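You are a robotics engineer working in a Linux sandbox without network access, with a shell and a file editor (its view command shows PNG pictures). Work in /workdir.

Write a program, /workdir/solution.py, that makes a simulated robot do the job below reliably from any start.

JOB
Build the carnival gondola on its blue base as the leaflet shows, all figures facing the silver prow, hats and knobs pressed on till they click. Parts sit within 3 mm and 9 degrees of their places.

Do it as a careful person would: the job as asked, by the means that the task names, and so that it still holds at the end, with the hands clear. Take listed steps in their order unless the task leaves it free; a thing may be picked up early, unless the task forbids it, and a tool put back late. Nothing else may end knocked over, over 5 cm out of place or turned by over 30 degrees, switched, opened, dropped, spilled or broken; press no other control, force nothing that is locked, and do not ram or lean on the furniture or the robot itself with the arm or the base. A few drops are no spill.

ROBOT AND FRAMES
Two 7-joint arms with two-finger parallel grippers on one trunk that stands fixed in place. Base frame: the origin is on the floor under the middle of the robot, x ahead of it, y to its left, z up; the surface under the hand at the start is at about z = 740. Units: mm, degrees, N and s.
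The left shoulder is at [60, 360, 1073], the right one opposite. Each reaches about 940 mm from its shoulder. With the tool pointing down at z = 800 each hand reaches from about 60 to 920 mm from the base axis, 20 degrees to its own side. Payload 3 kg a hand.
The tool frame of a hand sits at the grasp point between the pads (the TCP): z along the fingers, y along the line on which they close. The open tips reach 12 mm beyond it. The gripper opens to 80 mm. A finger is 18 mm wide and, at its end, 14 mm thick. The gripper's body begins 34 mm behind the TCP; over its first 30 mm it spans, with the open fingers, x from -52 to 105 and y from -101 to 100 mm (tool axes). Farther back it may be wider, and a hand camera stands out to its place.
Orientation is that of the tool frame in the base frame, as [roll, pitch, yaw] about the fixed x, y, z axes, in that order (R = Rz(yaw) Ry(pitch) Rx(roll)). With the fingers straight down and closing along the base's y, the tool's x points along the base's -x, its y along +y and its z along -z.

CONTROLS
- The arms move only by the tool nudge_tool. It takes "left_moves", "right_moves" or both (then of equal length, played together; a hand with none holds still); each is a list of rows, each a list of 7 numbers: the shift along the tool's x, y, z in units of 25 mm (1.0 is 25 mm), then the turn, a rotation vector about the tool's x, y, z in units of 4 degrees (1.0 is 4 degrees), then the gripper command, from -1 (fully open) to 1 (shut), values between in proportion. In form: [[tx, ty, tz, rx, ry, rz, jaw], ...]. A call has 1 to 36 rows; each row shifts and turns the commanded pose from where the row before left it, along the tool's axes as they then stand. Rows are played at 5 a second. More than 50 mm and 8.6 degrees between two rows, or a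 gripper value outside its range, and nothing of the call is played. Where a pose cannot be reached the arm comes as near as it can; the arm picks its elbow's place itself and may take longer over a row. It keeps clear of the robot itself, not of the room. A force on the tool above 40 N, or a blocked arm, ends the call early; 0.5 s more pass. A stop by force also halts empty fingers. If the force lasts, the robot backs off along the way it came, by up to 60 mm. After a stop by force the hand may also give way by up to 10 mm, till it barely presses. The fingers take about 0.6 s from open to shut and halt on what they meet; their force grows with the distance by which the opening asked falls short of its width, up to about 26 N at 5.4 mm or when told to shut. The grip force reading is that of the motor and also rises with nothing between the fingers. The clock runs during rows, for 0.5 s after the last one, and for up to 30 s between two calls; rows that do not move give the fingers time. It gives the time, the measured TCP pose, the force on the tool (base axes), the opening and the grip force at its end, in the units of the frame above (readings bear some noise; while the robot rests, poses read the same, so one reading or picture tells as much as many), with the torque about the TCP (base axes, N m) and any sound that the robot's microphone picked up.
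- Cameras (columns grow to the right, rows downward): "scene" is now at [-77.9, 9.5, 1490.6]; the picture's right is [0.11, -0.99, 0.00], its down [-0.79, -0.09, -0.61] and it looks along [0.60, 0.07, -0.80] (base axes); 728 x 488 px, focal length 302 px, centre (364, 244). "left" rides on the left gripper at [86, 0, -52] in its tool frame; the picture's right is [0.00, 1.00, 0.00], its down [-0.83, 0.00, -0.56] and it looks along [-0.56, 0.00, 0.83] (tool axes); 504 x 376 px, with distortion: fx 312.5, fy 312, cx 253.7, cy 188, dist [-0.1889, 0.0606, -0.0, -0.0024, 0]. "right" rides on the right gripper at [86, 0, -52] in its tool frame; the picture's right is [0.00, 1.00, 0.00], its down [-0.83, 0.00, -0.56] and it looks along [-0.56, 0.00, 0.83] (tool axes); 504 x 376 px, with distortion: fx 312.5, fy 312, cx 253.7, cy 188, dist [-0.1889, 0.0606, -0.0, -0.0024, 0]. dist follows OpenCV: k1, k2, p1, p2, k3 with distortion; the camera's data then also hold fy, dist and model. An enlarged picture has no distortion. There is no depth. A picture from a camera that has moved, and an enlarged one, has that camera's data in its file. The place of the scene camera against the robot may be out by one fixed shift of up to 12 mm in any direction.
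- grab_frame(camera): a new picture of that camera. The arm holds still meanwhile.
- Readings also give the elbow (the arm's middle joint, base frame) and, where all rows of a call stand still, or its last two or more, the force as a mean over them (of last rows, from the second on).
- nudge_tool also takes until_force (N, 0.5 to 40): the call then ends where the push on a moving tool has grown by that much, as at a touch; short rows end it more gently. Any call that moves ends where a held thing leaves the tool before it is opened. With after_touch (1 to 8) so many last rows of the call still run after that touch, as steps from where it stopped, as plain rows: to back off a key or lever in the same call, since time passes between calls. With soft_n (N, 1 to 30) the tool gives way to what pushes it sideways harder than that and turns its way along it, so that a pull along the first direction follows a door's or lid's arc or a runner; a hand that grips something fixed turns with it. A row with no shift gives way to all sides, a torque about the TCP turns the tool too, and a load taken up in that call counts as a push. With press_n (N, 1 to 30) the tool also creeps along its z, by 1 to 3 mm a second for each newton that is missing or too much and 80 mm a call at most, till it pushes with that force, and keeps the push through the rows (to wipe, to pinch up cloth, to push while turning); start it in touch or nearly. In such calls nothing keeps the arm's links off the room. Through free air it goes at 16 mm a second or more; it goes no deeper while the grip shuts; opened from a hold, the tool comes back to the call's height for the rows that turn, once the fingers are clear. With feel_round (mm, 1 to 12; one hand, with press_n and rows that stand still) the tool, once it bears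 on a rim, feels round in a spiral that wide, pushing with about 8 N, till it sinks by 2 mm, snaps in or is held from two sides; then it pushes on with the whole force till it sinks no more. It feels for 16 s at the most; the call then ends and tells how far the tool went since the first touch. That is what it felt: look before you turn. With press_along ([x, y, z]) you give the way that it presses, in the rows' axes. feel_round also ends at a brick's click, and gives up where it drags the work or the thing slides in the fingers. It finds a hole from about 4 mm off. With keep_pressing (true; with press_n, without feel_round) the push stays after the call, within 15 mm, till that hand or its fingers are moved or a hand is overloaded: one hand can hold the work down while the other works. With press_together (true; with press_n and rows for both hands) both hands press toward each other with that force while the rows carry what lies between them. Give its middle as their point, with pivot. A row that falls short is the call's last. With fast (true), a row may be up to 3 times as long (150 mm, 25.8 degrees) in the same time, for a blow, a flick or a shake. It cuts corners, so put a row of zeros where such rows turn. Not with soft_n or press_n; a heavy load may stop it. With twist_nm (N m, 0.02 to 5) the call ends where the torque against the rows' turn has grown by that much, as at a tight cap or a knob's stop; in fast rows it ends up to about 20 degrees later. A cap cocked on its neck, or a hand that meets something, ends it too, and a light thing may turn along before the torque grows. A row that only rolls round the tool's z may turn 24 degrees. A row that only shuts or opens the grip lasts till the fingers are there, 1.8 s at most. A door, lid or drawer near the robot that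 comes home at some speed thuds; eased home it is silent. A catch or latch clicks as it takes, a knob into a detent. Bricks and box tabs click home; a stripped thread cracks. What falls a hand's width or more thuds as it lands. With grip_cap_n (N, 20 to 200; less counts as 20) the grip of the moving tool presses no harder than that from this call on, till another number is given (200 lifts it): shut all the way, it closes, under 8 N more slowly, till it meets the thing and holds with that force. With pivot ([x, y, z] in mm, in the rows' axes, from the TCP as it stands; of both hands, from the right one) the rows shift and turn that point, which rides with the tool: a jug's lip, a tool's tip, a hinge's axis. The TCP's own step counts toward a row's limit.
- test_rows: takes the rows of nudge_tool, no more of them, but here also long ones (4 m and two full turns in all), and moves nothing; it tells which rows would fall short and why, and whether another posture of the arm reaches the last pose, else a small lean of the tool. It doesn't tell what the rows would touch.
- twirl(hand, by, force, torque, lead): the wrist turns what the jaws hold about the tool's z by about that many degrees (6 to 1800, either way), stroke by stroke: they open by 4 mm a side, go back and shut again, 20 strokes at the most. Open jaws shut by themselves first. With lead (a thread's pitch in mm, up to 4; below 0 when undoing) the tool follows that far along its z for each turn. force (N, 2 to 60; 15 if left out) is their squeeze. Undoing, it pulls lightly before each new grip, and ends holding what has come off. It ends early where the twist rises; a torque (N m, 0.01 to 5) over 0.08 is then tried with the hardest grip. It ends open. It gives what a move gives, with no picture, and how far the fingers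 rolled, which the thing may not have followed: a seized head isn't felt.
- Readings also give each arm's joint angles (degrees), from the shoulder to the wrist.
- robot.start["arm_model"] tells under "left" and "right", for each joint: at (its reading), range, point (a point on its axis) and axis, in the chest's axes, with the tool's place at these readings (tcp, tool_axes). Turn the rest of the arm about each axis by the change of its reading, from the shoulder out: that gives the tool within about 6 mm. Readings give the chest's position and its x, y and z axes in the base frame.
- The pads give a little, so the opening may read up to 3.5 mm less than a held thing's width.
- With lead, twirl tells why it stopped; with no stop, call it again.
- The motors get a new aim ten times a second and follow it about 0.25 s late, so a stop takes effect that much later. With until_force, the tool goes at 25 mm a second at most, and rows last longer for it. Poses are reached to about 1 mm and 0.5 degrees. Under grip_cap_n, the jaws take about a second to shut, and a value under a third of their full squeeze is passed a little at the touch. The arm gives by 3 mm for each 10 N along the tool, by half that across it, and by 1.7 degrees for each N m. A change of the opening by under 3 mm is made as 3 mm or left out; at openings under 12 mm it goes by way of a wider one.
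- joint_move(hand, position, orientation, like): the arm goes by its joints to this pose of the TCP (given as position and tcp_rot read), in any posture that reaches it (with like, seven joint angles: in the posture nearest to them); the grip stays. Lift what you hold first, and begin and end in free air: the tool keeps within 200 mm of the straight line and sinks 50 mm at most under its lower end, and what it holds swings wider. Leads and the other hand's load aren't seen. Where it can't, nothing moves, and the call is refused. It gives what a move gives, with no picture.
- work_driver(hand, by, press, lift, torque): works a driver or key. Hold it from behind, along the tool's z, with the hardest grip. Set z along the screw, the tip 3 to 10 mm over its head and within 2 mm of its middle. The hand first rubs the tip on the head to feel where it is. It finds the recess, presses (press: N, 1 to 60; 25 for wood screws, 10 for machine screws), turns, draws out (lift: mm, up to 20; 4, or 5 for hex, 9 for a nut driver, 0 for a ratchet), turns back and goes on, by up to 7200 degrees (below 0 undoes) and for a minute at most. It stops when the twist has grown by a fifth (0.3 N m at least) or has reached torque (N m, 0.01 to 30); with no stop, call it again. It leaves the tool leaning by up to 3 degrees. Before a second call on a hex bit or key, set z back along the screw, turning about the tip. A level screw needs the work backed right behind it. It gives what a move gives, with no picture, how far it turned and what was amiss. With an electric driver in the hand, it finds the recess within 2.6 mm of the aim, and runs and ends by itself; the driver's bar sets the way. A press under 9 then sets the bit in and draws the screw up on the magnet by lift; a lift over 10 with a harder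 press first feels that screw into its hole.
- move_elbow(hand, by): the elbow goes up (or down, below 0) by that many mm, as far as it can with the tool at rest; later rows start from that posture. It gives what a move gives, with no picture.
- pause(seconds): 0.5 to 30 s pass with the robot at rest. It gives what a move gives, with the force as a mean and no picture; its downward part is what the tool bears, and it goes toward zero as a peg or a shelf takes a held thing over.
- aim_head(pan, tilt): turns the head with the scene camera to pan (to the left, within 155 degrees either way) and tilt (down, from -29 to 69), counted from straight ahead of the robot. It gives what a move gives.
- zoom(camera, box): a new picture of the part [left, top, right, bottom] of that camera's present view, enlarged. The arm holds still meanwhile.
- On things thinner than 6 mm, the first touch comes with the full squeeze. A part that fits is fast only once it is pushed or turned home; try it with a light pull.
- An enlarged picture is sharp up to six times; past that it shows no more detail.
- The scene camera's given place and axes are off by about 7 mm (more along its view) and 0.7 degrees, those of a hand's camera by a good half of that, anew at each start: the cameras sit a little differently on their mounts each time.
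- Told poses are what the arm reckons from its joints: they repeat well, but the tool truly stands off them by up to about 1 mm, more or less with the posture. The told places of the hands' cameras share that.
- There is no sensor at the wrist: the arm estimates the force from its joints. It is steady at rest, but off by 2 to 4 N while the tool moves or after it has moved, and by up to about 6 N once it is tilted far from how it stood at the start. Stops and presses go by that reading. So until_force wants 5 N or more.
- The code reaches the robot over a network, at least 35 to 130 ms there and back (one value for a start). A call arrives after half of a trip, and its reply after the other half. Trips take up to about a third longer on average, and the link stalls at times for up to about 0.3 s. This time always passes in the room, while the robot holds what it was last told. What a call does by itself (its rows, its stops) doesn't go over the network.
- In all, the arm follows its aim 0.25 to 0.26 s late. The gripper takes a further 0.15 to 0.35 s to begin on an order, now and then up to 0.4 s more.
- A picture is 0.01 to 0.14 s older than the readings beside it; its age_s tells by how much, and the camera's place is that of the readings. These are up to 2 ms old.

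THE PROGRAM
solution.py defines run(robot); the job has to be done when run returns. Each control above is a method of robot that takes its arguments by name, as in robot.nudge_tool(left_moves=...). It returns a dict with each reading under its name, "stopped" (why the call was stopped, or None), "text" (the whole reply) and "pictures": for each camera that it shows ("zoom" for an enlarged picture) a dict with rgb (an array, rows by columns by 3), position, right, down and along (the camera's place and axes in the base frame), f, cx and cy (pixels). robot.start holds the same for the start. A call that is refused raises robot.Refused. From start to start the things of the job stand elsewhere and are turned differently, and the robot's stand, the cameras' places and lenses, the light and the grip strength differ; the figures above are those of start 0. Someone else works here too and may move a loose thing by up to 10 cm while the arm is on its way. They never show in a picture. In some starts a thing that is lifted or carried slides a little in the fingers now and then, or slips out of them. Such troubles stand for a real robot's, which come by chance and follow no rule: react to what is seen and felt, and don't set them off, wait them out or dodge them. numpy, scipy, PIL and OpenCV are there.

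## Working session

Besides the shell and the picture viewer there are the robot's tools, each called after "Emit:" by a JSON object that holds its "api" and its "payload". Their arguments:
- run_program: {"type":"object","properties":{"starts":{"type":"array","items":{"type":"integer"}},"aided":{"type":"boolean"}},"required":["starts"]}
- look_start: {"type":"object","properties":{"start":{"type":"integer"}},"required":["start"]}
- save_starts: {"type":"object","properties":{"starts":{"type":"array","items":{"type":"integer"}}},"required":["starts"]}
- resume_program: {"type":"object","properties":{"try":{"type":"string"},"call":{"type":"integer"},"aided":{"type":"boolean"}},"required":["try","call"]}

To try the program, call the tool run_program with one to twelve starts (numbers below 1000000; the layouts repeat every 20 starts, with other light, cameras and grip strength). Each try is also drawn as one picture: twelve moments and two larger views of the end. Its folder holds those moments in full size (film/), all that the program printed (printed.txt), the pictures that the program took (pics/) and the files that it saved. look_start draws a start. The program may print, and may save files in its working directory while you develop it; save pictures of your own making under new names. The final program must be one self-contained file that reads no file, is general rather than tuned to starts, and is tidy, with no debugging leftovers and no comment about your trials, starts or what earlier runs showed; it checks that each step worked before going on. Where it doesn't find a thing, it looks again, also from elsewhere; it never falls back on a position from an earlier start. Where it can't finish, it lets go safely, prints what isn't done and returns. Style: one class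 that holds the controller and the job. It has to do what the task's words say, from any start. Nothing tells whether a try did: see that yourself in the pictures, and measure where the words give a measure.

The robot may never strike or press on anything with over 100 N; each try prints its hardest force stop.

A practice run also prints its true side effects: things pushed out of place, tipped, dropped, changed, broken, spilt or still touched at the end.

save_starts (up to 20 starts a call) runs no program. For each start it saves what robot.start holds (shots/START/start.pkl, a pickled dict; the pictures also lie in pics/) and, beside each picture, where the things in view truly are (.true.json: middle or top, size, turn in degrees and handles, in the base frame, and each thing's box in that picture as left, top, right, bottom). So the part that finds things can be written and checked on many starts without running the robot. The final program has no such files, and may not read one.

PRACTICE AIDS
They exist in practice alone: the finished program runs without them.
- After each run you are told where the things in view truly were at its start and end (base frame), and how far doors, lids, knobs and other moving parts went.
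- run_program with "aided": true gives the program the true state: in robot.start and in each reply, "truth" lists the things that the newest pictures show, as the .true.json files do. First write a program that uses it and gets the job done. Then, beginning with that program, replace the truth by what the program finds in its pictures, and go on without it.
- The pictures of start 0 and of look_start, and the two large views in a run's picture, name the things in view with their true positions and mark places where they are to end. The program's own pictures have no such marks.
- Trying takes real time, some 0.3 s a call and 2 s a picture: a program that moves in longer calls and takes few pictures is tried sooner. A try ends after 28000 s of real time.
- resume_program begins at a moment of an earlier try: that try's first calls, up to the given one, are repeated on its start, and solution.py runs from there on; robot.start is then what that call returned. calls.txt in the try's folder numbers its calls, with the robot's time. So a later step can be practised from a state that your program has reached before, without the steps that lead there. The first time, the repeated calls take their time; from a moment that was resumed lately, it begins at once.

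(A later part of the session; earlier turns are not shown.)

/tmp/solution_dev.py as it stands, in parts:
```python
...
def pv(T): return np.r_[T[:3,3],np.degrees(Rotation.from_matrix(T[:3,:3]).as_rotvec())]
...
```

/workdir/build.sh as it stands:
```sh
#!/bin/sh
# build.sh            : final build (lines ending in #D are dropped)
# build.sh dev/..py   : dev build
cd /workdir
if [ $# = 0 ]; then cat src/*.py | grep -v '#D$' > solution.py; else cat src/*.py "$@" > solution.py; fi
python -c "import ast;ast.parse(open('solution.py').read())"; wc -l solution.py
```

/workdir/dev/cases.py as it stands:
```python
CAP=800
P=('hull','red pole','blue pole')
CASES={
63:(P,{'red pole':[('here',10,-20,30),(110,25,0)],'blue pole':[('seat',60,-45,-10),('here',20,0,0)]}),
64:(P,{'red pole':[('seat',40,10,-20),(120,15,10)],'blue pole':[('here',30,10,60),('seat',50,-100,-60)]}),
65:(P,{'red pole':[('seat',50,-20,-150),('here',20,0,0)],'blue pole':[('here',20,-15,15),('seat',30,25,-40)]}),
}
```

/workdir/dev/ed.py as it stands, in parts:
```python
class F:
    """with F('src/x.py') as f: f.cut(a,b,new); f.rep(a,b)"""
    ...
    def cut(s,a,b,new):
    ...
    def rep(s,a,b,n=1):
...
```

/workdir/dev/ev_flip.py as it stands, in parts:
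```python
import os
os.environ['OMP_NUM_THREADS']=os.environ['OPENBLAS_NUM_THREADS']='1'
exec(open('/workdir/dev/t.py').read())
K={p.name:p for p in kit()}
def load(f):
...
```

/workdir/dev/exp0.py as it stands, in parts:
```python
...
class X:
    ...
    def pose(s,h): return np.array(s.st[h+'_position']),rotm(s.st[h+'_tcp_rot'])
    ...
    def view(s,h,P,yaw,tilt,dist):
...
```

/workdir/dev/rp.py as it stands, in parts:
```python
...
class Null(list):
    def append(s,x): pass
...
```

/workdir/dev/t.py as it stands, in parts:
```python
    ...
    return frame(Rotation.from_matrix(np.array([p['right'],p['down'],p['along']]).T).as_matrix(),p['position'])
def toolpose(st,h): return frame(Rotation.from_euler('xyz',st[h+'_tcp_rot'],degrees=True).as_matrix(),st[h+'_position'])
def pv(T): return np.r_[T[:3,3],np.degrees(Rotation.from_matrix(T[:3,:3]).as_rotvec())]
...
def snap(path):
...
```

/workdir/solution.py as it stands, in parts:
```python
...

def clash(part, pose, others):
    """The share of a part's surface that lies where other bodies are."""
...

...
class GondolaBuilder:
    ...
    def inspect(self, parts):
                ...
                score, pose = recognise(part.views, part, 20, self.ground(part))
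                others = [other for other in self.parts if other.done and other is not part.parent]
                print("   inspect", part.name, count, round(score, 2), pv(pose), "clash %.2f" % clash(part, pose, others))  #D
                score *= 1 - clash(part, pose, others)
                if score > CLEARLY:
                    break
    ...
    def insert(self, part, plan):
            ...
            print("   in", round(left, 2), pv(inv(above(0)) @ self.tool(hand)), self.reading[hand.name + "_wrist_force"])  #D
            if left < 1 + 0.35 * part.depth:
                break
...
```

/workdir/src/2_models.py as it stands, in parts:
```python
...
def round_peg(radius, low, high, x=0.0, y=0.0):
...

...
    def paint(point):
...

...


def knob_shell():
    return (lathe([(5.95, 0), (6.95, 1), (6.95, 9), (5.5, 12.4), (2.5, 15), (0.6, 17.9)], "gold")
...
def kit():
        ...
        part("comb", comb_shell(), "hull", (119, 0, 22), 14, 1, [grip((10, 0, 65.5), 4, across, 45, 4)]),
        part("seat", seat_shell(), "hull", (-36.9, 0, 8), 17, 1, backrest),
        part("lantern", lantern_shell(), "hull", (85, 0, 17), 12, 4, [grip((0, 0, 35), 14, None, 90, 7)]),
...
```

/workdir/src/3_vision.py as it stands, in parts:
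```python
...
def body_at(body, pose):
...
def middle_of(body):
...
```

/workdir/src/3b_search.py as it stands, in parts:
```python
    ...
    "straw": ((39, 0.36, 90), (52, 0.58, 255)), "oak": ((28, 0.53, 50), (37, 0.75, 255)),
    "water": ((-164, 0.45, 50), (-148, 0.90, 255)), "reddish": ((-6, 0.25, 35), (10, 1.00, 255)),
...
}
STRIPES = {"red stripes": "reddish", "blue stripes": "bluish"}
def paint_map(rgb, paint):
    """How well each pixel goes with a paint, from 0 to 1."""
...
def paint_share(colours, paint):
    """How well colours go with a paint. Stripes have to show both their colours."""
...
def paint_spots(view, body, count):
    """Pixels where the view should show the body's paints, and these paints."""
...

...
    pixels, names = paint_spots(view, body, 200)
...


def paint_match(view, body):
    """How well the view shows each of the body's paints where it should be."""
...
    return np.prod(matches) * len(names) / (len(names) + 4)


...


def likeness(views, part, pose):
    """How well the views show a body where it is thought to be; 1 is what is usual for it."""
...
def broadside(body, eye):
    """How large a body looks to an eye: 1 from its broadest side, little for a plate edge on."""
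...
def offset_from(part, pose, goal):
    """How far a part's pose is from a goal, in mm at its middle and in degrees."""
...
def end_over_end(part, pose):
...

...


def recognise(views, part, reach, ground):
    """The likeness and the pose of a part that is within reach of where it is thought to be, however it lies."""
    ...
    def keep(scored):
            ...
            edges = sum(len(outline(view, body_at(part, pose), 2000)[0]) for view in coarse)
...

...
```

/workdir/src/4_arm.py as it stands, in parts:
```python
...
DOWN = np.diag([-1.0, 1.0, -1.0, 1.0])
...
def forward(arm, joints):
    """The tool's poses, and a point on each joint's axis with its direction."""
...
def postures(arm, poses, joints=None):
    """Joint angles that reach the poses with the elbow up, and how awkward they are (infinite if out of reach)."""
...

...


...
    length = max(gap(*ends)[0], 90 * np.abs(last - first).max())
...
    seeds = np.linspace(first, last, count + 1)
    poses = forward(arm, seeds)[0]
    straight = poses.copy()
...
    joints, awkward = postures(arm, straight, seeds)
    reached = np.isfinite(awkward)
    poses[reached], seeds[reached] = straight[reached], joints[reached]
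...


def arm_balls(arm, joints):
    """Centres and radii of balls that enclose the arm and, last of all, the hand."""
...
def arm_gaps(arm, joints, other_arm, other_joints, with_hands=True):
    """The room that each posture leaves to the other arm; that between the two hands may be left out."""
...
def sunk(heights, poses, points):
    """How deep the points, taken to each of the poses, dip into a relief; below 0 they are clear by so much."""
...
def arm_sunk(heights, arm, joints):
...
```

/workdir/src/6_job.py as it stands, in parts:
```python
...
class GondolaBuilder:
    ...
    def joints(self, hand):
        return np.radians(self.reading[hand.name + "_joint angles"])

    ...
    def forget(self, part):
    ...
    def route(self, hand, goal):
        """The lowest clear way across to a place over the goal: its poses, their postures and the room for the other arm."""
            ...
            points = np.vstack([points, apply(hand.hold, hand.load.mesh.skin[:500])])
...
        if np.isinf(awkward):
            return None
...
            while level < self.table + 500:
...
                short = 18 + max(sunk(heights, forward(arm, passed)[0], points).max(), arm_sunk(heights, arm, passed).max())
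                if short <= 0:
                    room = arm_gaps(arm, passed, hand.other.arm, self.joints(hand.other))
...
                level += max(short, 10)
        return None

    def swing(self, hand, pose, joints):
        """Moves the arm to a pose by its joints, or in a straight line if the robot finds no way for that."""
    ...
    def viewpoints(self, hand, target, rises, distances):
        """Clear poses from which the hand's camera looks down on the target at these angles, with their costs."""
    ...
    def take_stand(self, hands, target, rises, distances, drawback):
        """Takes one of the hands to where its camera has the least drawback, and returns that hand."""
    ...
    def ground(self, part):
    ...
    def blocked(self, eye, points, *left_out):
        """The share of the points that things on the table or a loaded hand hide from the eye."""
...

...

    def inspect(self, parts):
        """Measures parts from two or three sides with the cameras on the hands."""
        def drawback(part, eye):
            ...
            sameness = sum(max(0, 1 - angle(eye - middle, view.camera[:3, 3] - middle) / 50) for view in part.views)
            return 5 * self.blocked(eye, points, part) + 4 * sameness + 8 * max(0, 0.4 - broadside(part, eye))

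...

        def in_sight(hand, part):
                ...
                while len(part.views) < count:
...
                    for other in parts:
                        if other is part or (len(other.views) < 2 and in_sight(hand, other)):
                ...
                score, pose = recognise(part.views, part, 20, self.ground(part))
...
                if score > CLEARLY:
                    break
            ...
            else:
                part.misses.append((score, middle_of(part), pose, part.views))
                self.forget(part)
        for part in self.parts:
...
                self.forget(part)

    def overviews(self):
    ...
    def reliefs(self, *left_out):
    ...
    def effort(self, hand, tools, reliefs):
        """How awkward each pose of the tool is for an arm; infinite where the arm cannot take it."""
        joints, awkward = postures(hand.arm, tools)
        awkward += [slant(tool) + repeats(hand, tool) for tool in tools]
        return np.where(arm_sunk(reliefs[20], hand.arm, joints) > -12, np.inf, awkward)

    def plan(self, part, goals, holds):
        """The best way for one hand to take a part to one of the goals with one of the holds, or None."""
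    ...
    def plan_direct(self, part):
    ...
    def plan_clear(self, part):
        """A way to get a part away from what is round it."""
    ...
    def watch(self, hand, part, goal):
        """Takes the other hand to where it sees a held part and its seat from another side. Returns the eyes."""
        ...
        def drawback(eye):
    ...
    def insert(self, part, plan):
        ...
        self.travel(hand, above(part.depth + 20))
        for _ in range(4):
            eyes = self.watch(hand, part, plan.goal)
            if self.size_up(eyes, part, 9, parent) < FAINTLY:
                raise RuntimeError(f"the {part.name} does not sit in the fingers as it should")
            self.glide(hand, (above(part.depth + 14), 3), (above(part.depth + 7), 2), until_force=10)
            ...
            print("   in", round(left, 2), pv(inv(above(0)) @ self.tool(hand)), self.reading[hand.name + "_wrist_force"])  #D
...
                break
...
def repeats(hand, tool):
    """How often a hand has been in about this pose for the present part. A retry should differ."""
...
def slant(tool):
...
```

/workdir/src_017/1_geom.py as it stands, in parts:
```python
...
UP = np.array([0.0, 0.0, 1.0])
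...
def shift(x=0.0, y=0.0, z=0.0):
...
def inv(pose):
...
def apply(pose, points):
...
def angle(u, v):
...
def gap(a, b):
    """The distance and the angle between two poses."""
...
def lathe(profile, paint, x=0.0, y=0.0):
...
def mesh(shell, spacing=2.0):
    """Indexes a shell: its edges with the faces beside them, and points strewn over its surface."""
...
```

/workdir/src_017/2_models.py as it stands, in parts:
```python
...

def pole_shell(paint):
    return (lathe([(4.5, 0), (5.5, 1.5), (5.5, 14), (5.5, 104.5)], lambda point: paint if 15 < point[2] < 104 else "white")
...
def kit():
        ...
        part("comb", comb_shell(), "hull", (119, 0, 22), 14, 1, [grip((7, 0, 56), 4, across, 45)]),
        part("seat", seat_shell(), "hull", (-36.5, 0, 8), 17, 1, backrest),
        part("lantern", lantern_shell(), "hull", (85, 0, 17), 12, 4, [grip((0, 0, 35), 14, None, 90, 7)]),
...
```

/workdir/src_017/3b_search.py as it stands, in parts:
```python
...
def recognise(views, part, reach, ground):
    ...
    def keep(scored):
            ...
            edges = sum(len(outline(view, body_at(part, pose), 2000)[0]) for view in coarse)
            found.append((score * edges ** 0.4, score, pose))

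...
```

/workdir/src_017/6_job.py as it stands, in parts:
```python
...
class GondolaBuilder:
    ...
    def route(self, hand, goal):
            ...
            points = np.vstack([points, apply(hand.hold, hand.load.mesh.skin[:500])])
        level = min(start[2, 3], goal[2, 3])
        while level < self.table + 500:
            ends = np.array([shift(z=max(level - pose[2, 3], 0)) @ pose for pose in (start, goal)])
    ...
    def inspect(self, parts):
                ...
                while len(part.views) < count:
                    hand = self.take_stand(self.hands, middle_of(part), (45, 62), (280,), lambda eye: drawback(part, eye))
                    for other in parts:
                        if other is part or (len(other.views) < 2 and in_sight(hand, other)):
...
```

View /tmp/m.png

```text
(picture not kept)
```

```bash
cd /workdir && python - <<'E'
exec(open('dev/ed.py').read())
with F('src/2_models.py') as f:
    f.cut('def pole_shell(paint):','def knob_shell','''def pole_shell(stripes):
    def paint(point):
        return "bare" if point[2] < 15 else stripes if point[2] < 104 else "white"

    return lathe([(4.5, 0), (5.5, 1.5), (5.5, 14), (5.5, 104.5)], paint) + round_peg(2.2, 104.5, 110)


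''')
    f.rep('(-36.5, 0, 8), 17','(-36.9, 0, 8), 17')
with F('src/3b_search.py') as f:
    f.rep('''"reddish": ((-6, 0.25, 35), (10, 1.00, 255)),
''','''"reddish": ((-6, 0.25, 35), (10, 1.00, 255)),
    "bare": ((-180, 0.00, 45), (180, 0.38, 255)),
''')
    f.cut('def paint_match(view, body):','def likeness(','''def colours_seen(view, body):
    """The colours that a view shows on a body, and the paints that the body has there."""
    pixels, names = paint_spots(view, body, 200)
    return view.rgb[tuple(pixels.round().astype(int).T[::-1])], names


def paint_match(view, body):
    """How well the view shows each of the body's paints where it should be."""
    colours, names = colours_seen(view, body)
    matches = [(0.01 + paint_share(colours[None, names == paint], paint)) ** np.mean(names == paint) for paint in set(names)]
    return np.prod(matches) * len(names) / (len(names) + 4)


def bareness(views, body):
    """How free of stripes a pole's foot is, which tells it from the top. It is 0.7 where no such foot is seen."""
    feet = [colours[None, names == "bare"] for colours, names in (colours_seen(view, body) for view in views)]
    return np.hstack([[0.7] * 4] + [paint_map(foot, "bare")[0] for foot in feet if foot.size]).mean()


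''')
    f.cut('def clash(part','def recognise(','''def encloses(body, point):
    """Whether a point lies well inside a body that has no large hollows."""
    return (ConvexHull(apply(body.pose, body.mesh.corners)).equations @ np.r_[point, 1]).max() < -3


''')
    f.rep('found.append((score * edges ** 0.4, score, pose))','found.append((score * edges ** 0.4 * bareness(views, body_at(part, pose)) ** 2, score, pose))')
with F('src/4_arm.py') as f:
    f.rep('''def arm_balls(''','''def headroom(arm, pose, joints):
    """How far an arm can lift its tool straight up from a pose."""
    rises = np.arange(0, 500, 10)
    _, awkward = postures(arm, [shift(z=rise + 10) @ pose for rise in rises], np.tile(joints, (len(rises), 1)))
    return rises[np.argmax(np.r_[np.isinf(awkward[:-1]), True])]


def arm_balls(''')
with F('src/6_job.py') as f:
    f.cut('''        level = min(start[2, 3], goal[2, 3])
''','''    def swing(''','''        (end,), (awkward,) = postures(arm, [goal])
        if np.isinf(awkward):
            return None
        for most in (headroom(arm, start, self.joints(hand)), np.inf):
            level, limits = min(start[2, 3], goal[2, 3]), (most, headroom(arm, goal, end))
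            while level < self.table + 500:
                ends = np.array([shift(z=np.clip(level - pose[2, 3], 0, limit)) @ pose for pose, limit in zip((start, goal), limits)])
                poses, joints, passed = crossing(arm, ends, [self.joints(hand), end], level, 120 if hand.load else 320)
                short = 18 + max(sunk(heights, forward(arm, passed)[0], points).max(), arm_sunk(heights, arm, passed).max())
                if short <= 0:
                    room = arm_gaps(arm, passed, hand.other.arm, self.joints(hand.other))
                    return Record(poses=poses, joints=joints, crowded=room.min() < min(room[0] - 5, 10))
                level += max(short, 10)
        return None

''')
    f.rep('''                others = [other for other in self.parts if other.done and other is not part.parent]
                print("   inspect", part.name, count, round(score, 2), pv(pose), "clash %.2f" % clash(part, pose, others))  #D
                score *= 1 - clash(part, pose, others)
''','''                print("   inspect", part.name, count, round(score, 2), pv(pose), "mistaken" * self.mistaken(part, pose))  #D
                score *= not self.mistaken(part, pose)
''')
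    f.rep('''                part.misses.append((score, middle_of(part), pose, part.views))
                self.forget(part)
''','''                part.misses.append((score, middle_of(part), pose, part.views))
                self.forget(part)
        for part in self.parts:
            if part.measured and not part.done and self.mistaken(part, part.pose):
                self.forget(part)
''')
    f.rep('''    def inspect(self, parts):''','''    def mistaken(self, part, pose):
        """Whether what was taken for a part in this pose is a piece of another, which is at least as large."""
        others = [other for other in self.parts if (other.measured or other.done) and other.mesh.radius >= part.mesh.radius
                  and other.name not in ("hull", "seat", part.name, part.parent.name)]
        return any(encloses(other, apply(pose, part.mesh.middle)) for other in others)

    def inspect(self, parts):''')
    f.rep('''            return 5 * self.blocked(eye, points, part) + 4 * sameness + 8 * max(0, 0.4 - broadside(part, eye))
''','''            return 5 * self.blocked(eye, points, part) + 4 * sameness + 8 * max(0, 0.4 - broadside(part, eye))

        def unusual(sight):
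            return ((angle(sight, UP) - 37) / 22) ** 4 + (np.linalg.norm(sight) - 280) / 50
''')
    f.rep('''                    hand = self.take_stand(self.hands, middle_of(part), (45, 62), (280,), lambda eye: drawback(part, eye))
''','''                    hand = self.take_stand(self.hands, middle_of(part), (30, 45, 62, 78), (280, 380),
                                           lambda eye: drawback(part, eye) + unusual(eye - middle_of(part)))
''')
    f.rep('''        eyes = self.watch(hand, part, plan.goal)
        for _ in range(4):
''','''        for _ in range(4):
            eyes = self.watch(hand, part, plan.goal)
''')
    f.rep('if left < 1 + 0.35 * part.depth:','if left < 3.2:')
with F('src/4_arm.py') as f:
    f.rep('''def arm_balls(''','''def crossing(arm, ends, seeds, level, stride):
    """A way between two poses whose steps keep to a level if they can: their poses and postures, and all postures passed."""
    (first, last), _ = postures(arm, ends, np.array(seeds))
    length = max(gap(*ends)[0], 90 * np.abs(last - first).max())
    count = 1 + max(int(length / stride), 2 * (ends[:, 2, 3].min() < level - 1))
    seeds = np.linspace(first, last, count + 1)
    poses = forward(arm, seeds)[0]
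    straight = poses.copy()
    straight[:, :3, 3] = np.maximum(np.linspace(*ends[:, :3, 3], count + 1), [-np.inf, -np.inf, level])
    poses[[0, -1]] = straight[[0, -1]] = ends
    joints, awkward = postures(arm, straight, seeds)
    reached = np.isfinite(awkward)
    poses[reached], seeds[reached] = straight[reached], joints[reached]
    return poses, seeds, np.vstack([np.linspace(a, b, 3 + int(length / count / 18)) for a, b in zip(seeds, seeds[1:])])


def arm_balls(''')
E
cat > dev/ev_re2.py <<'E'
exec(open('/workdir/dev/ev_flip.py').read().split("if __name__")[0])
for f in sys.argv[1:]:
    V,part,reach,ground,(s0,p0)=load(f)
    if s0<.55: continue
    t=time.time(); s,p=recognise(V,part,reach,ground)
    print(f[-40:],'%.2f -> %.2f'%(s0,s),np.array(offset_from(part,p,p0)),'bare %.2f %.2f'%(bareness(V,body_at(part,p)),bareness(V,body_at(part,end_over_end(part,p)))),'%.0fs'%(time.time()-t))
E
python dev/ev_re2.py data/recog/*pole.pkl runs/02[45]_*/recog/*pole.pkl & (timeout 500 python dev/rp.py 025_start106 choose; ls /tmp/snap/025_start106) ; wait
```

```text
data/recog/022_62_018_bluepole.pkl 0.93 -> 1.12 [  2.12 179.98] bare 0.94 0.79 31s
runs/024_start64/recog/004_redpole.pkl 1.18 -> 1.18 [0. 0.] bare 0.98 0.60 1s
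runs/025_start63/recog/003_redpole.pkl 1.16 -> 1.16 [0. 0.] bare 0.97 0.72 1s
runs/025_start63/recog/004_bluepole.pkl 1.13 -> 1.08 [0.04 0.09] bare 0.98 0.83 32s
runs/025_start63/recog/005_bluepole.pkl 1.13 -> 1.02 [1.29 0.24] bare 0.96 0.76 30s
runs/025_start65/recog/015_redpole.pkl 0.99 -> 1.05 [  7.64 179.74] bare 0.90 0.65 2s
runs/025_start65/recog/016_bluepole.pkl 1.25 -> 1.26 [0. 0.] bare 0.95 0.58 1s
runs/025_start65/recog/017_bluepole.pkl 1.15 -> 1.15 [0. 0.] bare 0.98 0.62 1s
0126_choose_hull.pkl
0155_choose_curl.pkl
0195_choose_comb.pkl
0230_choose_seat.pkl
0275_choose_seat.pkl
0311_choose_lantern.pkl
0354_choose_gondolier.pkl
0388_choose_lady.pkl
0415_choose_gentleman.pkl
0448_choose_strawhat.pkl
0483_choose_blackhat.pkl
0520_choose_oar.pkl
0568_choose_redpole.pkl
0603_choose_bluepole.pkl
0637_choose_firstknob.pkl
0684_choose_secondknob.pkl
0723_choose_secondknob.pkl
0764_choose_secondknob.pkl
log.txt
recog
show
```

```bash
cd /workdir && cat > dev/ev_route.py <<'E'
import os
os.environ['OMP_NUM_THREADS']=os.environ['OPENBLAS_NUM_THREADS']='1'
exec(open('/workdir/dev/t.py').read())
j,(part,)=snap('/tmp/snap/025_start106/0723_choose_secondknob.pkl')
def put(h,T):
    h.aim=T; j.reading=dict(j.reading); j.reading[h.name+'_joint angles']=np.degrees(postures(h.arm,[T])[0][0]); j.reading[h.name+'_position']=T[:3,3]; j.reading[h.name+'_tcp_rot']=Rotation.from_matrix(T[:3,:3]).as_euler('xyz',degrees=True)
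rest=lambda h:shift(240,np.sign(h.arm.points[0,1])*660,j.table+340)@DOWN
for h in j.hands: put(h,rest(h)); print('rest headroom',headroom(h.arm,h.aim,j.joints(h)))
plan=j.plan_direct(part); h=plan.hand; put(h,shift(z=40)@part.pose@inv(plan.hold)); h.load,h.hold=part,plan.hold
t=time.time(); r=j.route(h,plan.goal@shift(z=25)@inv(plan.hold)); print(time.time()-t)
for p,q in zip(r.poses,r.joints): print(p[:3,3].round(),np.degrees(q).round())
h.load=None
for h in j.hands: put(h,rest(h))
P0=part.pose
for x in (240,280,330,400,650,700):
    row=[]
    for y in range(-450,560,100):
        part.pose=shift(x-middle_of(body_at(part,P0))[0],y-middle_of(body_at(part,P0))[1],0)@P0; part.pose=shift(z=sunk(j.ground(part),[part.pose],part.mesh.corners)[0])@part.pose
        n=sum(len(j.viewpoints(h,middle_of(part),(30,45,62,78),(280,380))) for h in j.hands)
        plan=j.plan_direct(part); k='d'
        if not plan: plan=j.plan_clear(part); k='c'
        s='-'
        if plan:
            h=plan.hand; T=part.pose@inv(plan.hold); a=j.route(h,shift(z=30)@T); put(h,shift(z=40)@T); h.load,h.hold=part,plan.hold
            b=j.route(h,shift(z=25)@plan.goal@inv(plan.hold)); s='%s%s%s%d'%(k,'ya'[not a],'yb'[not b],headroom(h.arm,T,postures(h.arm,[T])[0][0])//10); h.load=None; put(h,rest(h))
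        row.append('%3d %-6s'%(n,s))
    print(x,*row,flush=True)
E
timeout 570 python dev/ev_route.py
```

```text
rest headroom 450
rest headroom 450
0.10730147361755371
[ 376. -383.  866.] [ -14.  -11.    3.  168. -116.   11.  -44.]
[ 428. -304.  917.] [  5. -13.  14. 160. -55.  40. -66.]
[ 480. -224.  917.] [ 11.   6.  14. 135. -25.  60. -78.]
[ 533. -145.  917.] [  12.   21.    9.  112.    9.   73. -104.]
[585. -66. 917.] [  11.   39.    4.   91.   45.   90. -138.]
240  50 cyy49   57 cay4    95 cay5   185 dyy49  270 dyy49  277 dyy49  180 cyy49   95 cyy49   55 cay1    49 cay4    72 day6  
280  67 cay0    77 cyy49  131 cyy49  211 cyy49  288 cyy49  282 cyy49  213 cyy49  135 cyy49   77 cyy49   65 day0    83 dyy9  
330  91 cay6   119 day5   190 day4   277 dyy49  298 dyy49  301 dyy49  277 dyy49  183 cyy49  119 day2    89 day3   123 dyy49 
400 146 cyy15  201 dyy40  248 dyy18  288 dyy49  302 dyy49  309 dyy49  286 dyy49  257 dyy13  202 dyy12  144 dyy15  144 dyy49 
650 167 -      176 dyy49  181 dyy49  226 cyy49  251 cyy46  258 cyy49  244 dyy37  207 dyy49  183 dyy49  175 dyy49  164 dyy49 
700 157 -      165 dyy34  172 dyy49  160 cyy31  187 -      222 cyy46  202 dyy49  188 dyy49  176 dyy19  164 dyy49  160 dyy49 
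```

```bash
cd /workdir && python - <<'E'
exec(open('dev/ed.py').read())
with F('src/6_job.py') as f:
    f.rep('''        awkward += [slant(tool) + repeats(hand, tool) for tool in tools]
''','''        _, lifted = postures(hand.arm, shift(z=90) @ tools, joints)
        awkward += 6 * np.isinf(lifted) + [slant(tool) + repeats(hand, tool) for tool in tools]
''')
    f.rep('''"""How awkward each pose of the tool is for an arm; infinite where the arm cannot take it."""''','''"""How awkward it is for an arm to take each pose of the tool and to lift from it; infinite where it cannot."""''')
E
sed -i 's/for x in (240,280,330,400,650,700)/for x in (240,280,330)/' dev/ev_route.py; timeout 570 python dev/ev_route.py | tail -9; printf 'CAP=900\nCASES={}\n' > dev/cases.py; ./build.sh dev/rec.py dev/cases.py dev/main.py
```

```text
0.10495305061340332
[ 376. -383.  866.] [ -14.  -11.    3.  168. -116.   11.  -44.]
[ 428. -304.  917.] [  5. -13.  14. 160. -55.  40. -66.]
[ 480. -224.  917.] [ 11.   6.  14. 135. -25.  60. -78.]
[ 533. -145.  917.] [  12.   21.    9.  112.    9.   73. -104.]
[585. -66. 917.] [  11.   39.    4.   91.   45.   90. -138.]
240  50 cyy49   57 cyy49   95 cyy49  185 dyy49  270 dyy49  277 dyy49  180 cyy49   95 cyy49   55 cyy49   49 cyy49   72 day6  
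280  67 cyy49   77 cyy49  131 cyy49  211 cyy49  288 cyy49  282 cyy49  213 cyy49  135 cyy49   77 cyy49   65 day0    83 dyy9  
330  91 cyy49  119 day5   190 dyy49  277 dyy49  298 dyy49  301 dyy49  277 dyy49  183 cyy49  119 day2    89 day3   123 dyy49 
2189 solution.py
```

```bash
cd /workdir && python - <<'E'
exec(open('dev/ed.py').read())
with F('src/6_job.py') as f:
    f.rep('''        _, lifted = postures(hand.arm, shift(z=90) @ tools, joints)
        awkward += 6 * np.isinf(lifted) + [slant(tool) + repeats(hand, tool) for tool in tools]
        return np.where(arm_sunk(reliefs[20], hand.arm, joints) > -12, np.inf, awkward)
''','''        _, lifted = postures(hand.arm, shift(z=85) @ tools, joints)
        awkward += [slant(tool) + repeats(hand, tool) for tool in tools]
        return np.where(np.isinf(lifted) | (arm_sunk(reliefs[20], hand.arm, joints) > -12), np.inf, awkward)
''')
E
timeout 570 python dev/ev_route.py | tail -3; ./build.sh dev/rec.py dev/cases.py dev/main.py
```

```text
240  50 cyy49   57 cyy49   95 cyy49  185 dyy49  270 dyy49  277 dyy49  180 cyy49   95 cyy49   55 cyy49   49 cyy49   72 cyy49 
280  67 cyy49   77 cyy49  131 cyy49  211 cyy49  288 cyy49  282 cyy49  213 cyy49  135 cyy49   77 cyy49   65 cyy49   83 dyy9  
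330  91 cyy49  119 cyy49  190 dyy49  277 dyy49  298 dyy49  301 dyy49  277 dyy49  183 cyy49  119 cyy38   89 cyy49  123 dyy49 
2189 solution.py
```

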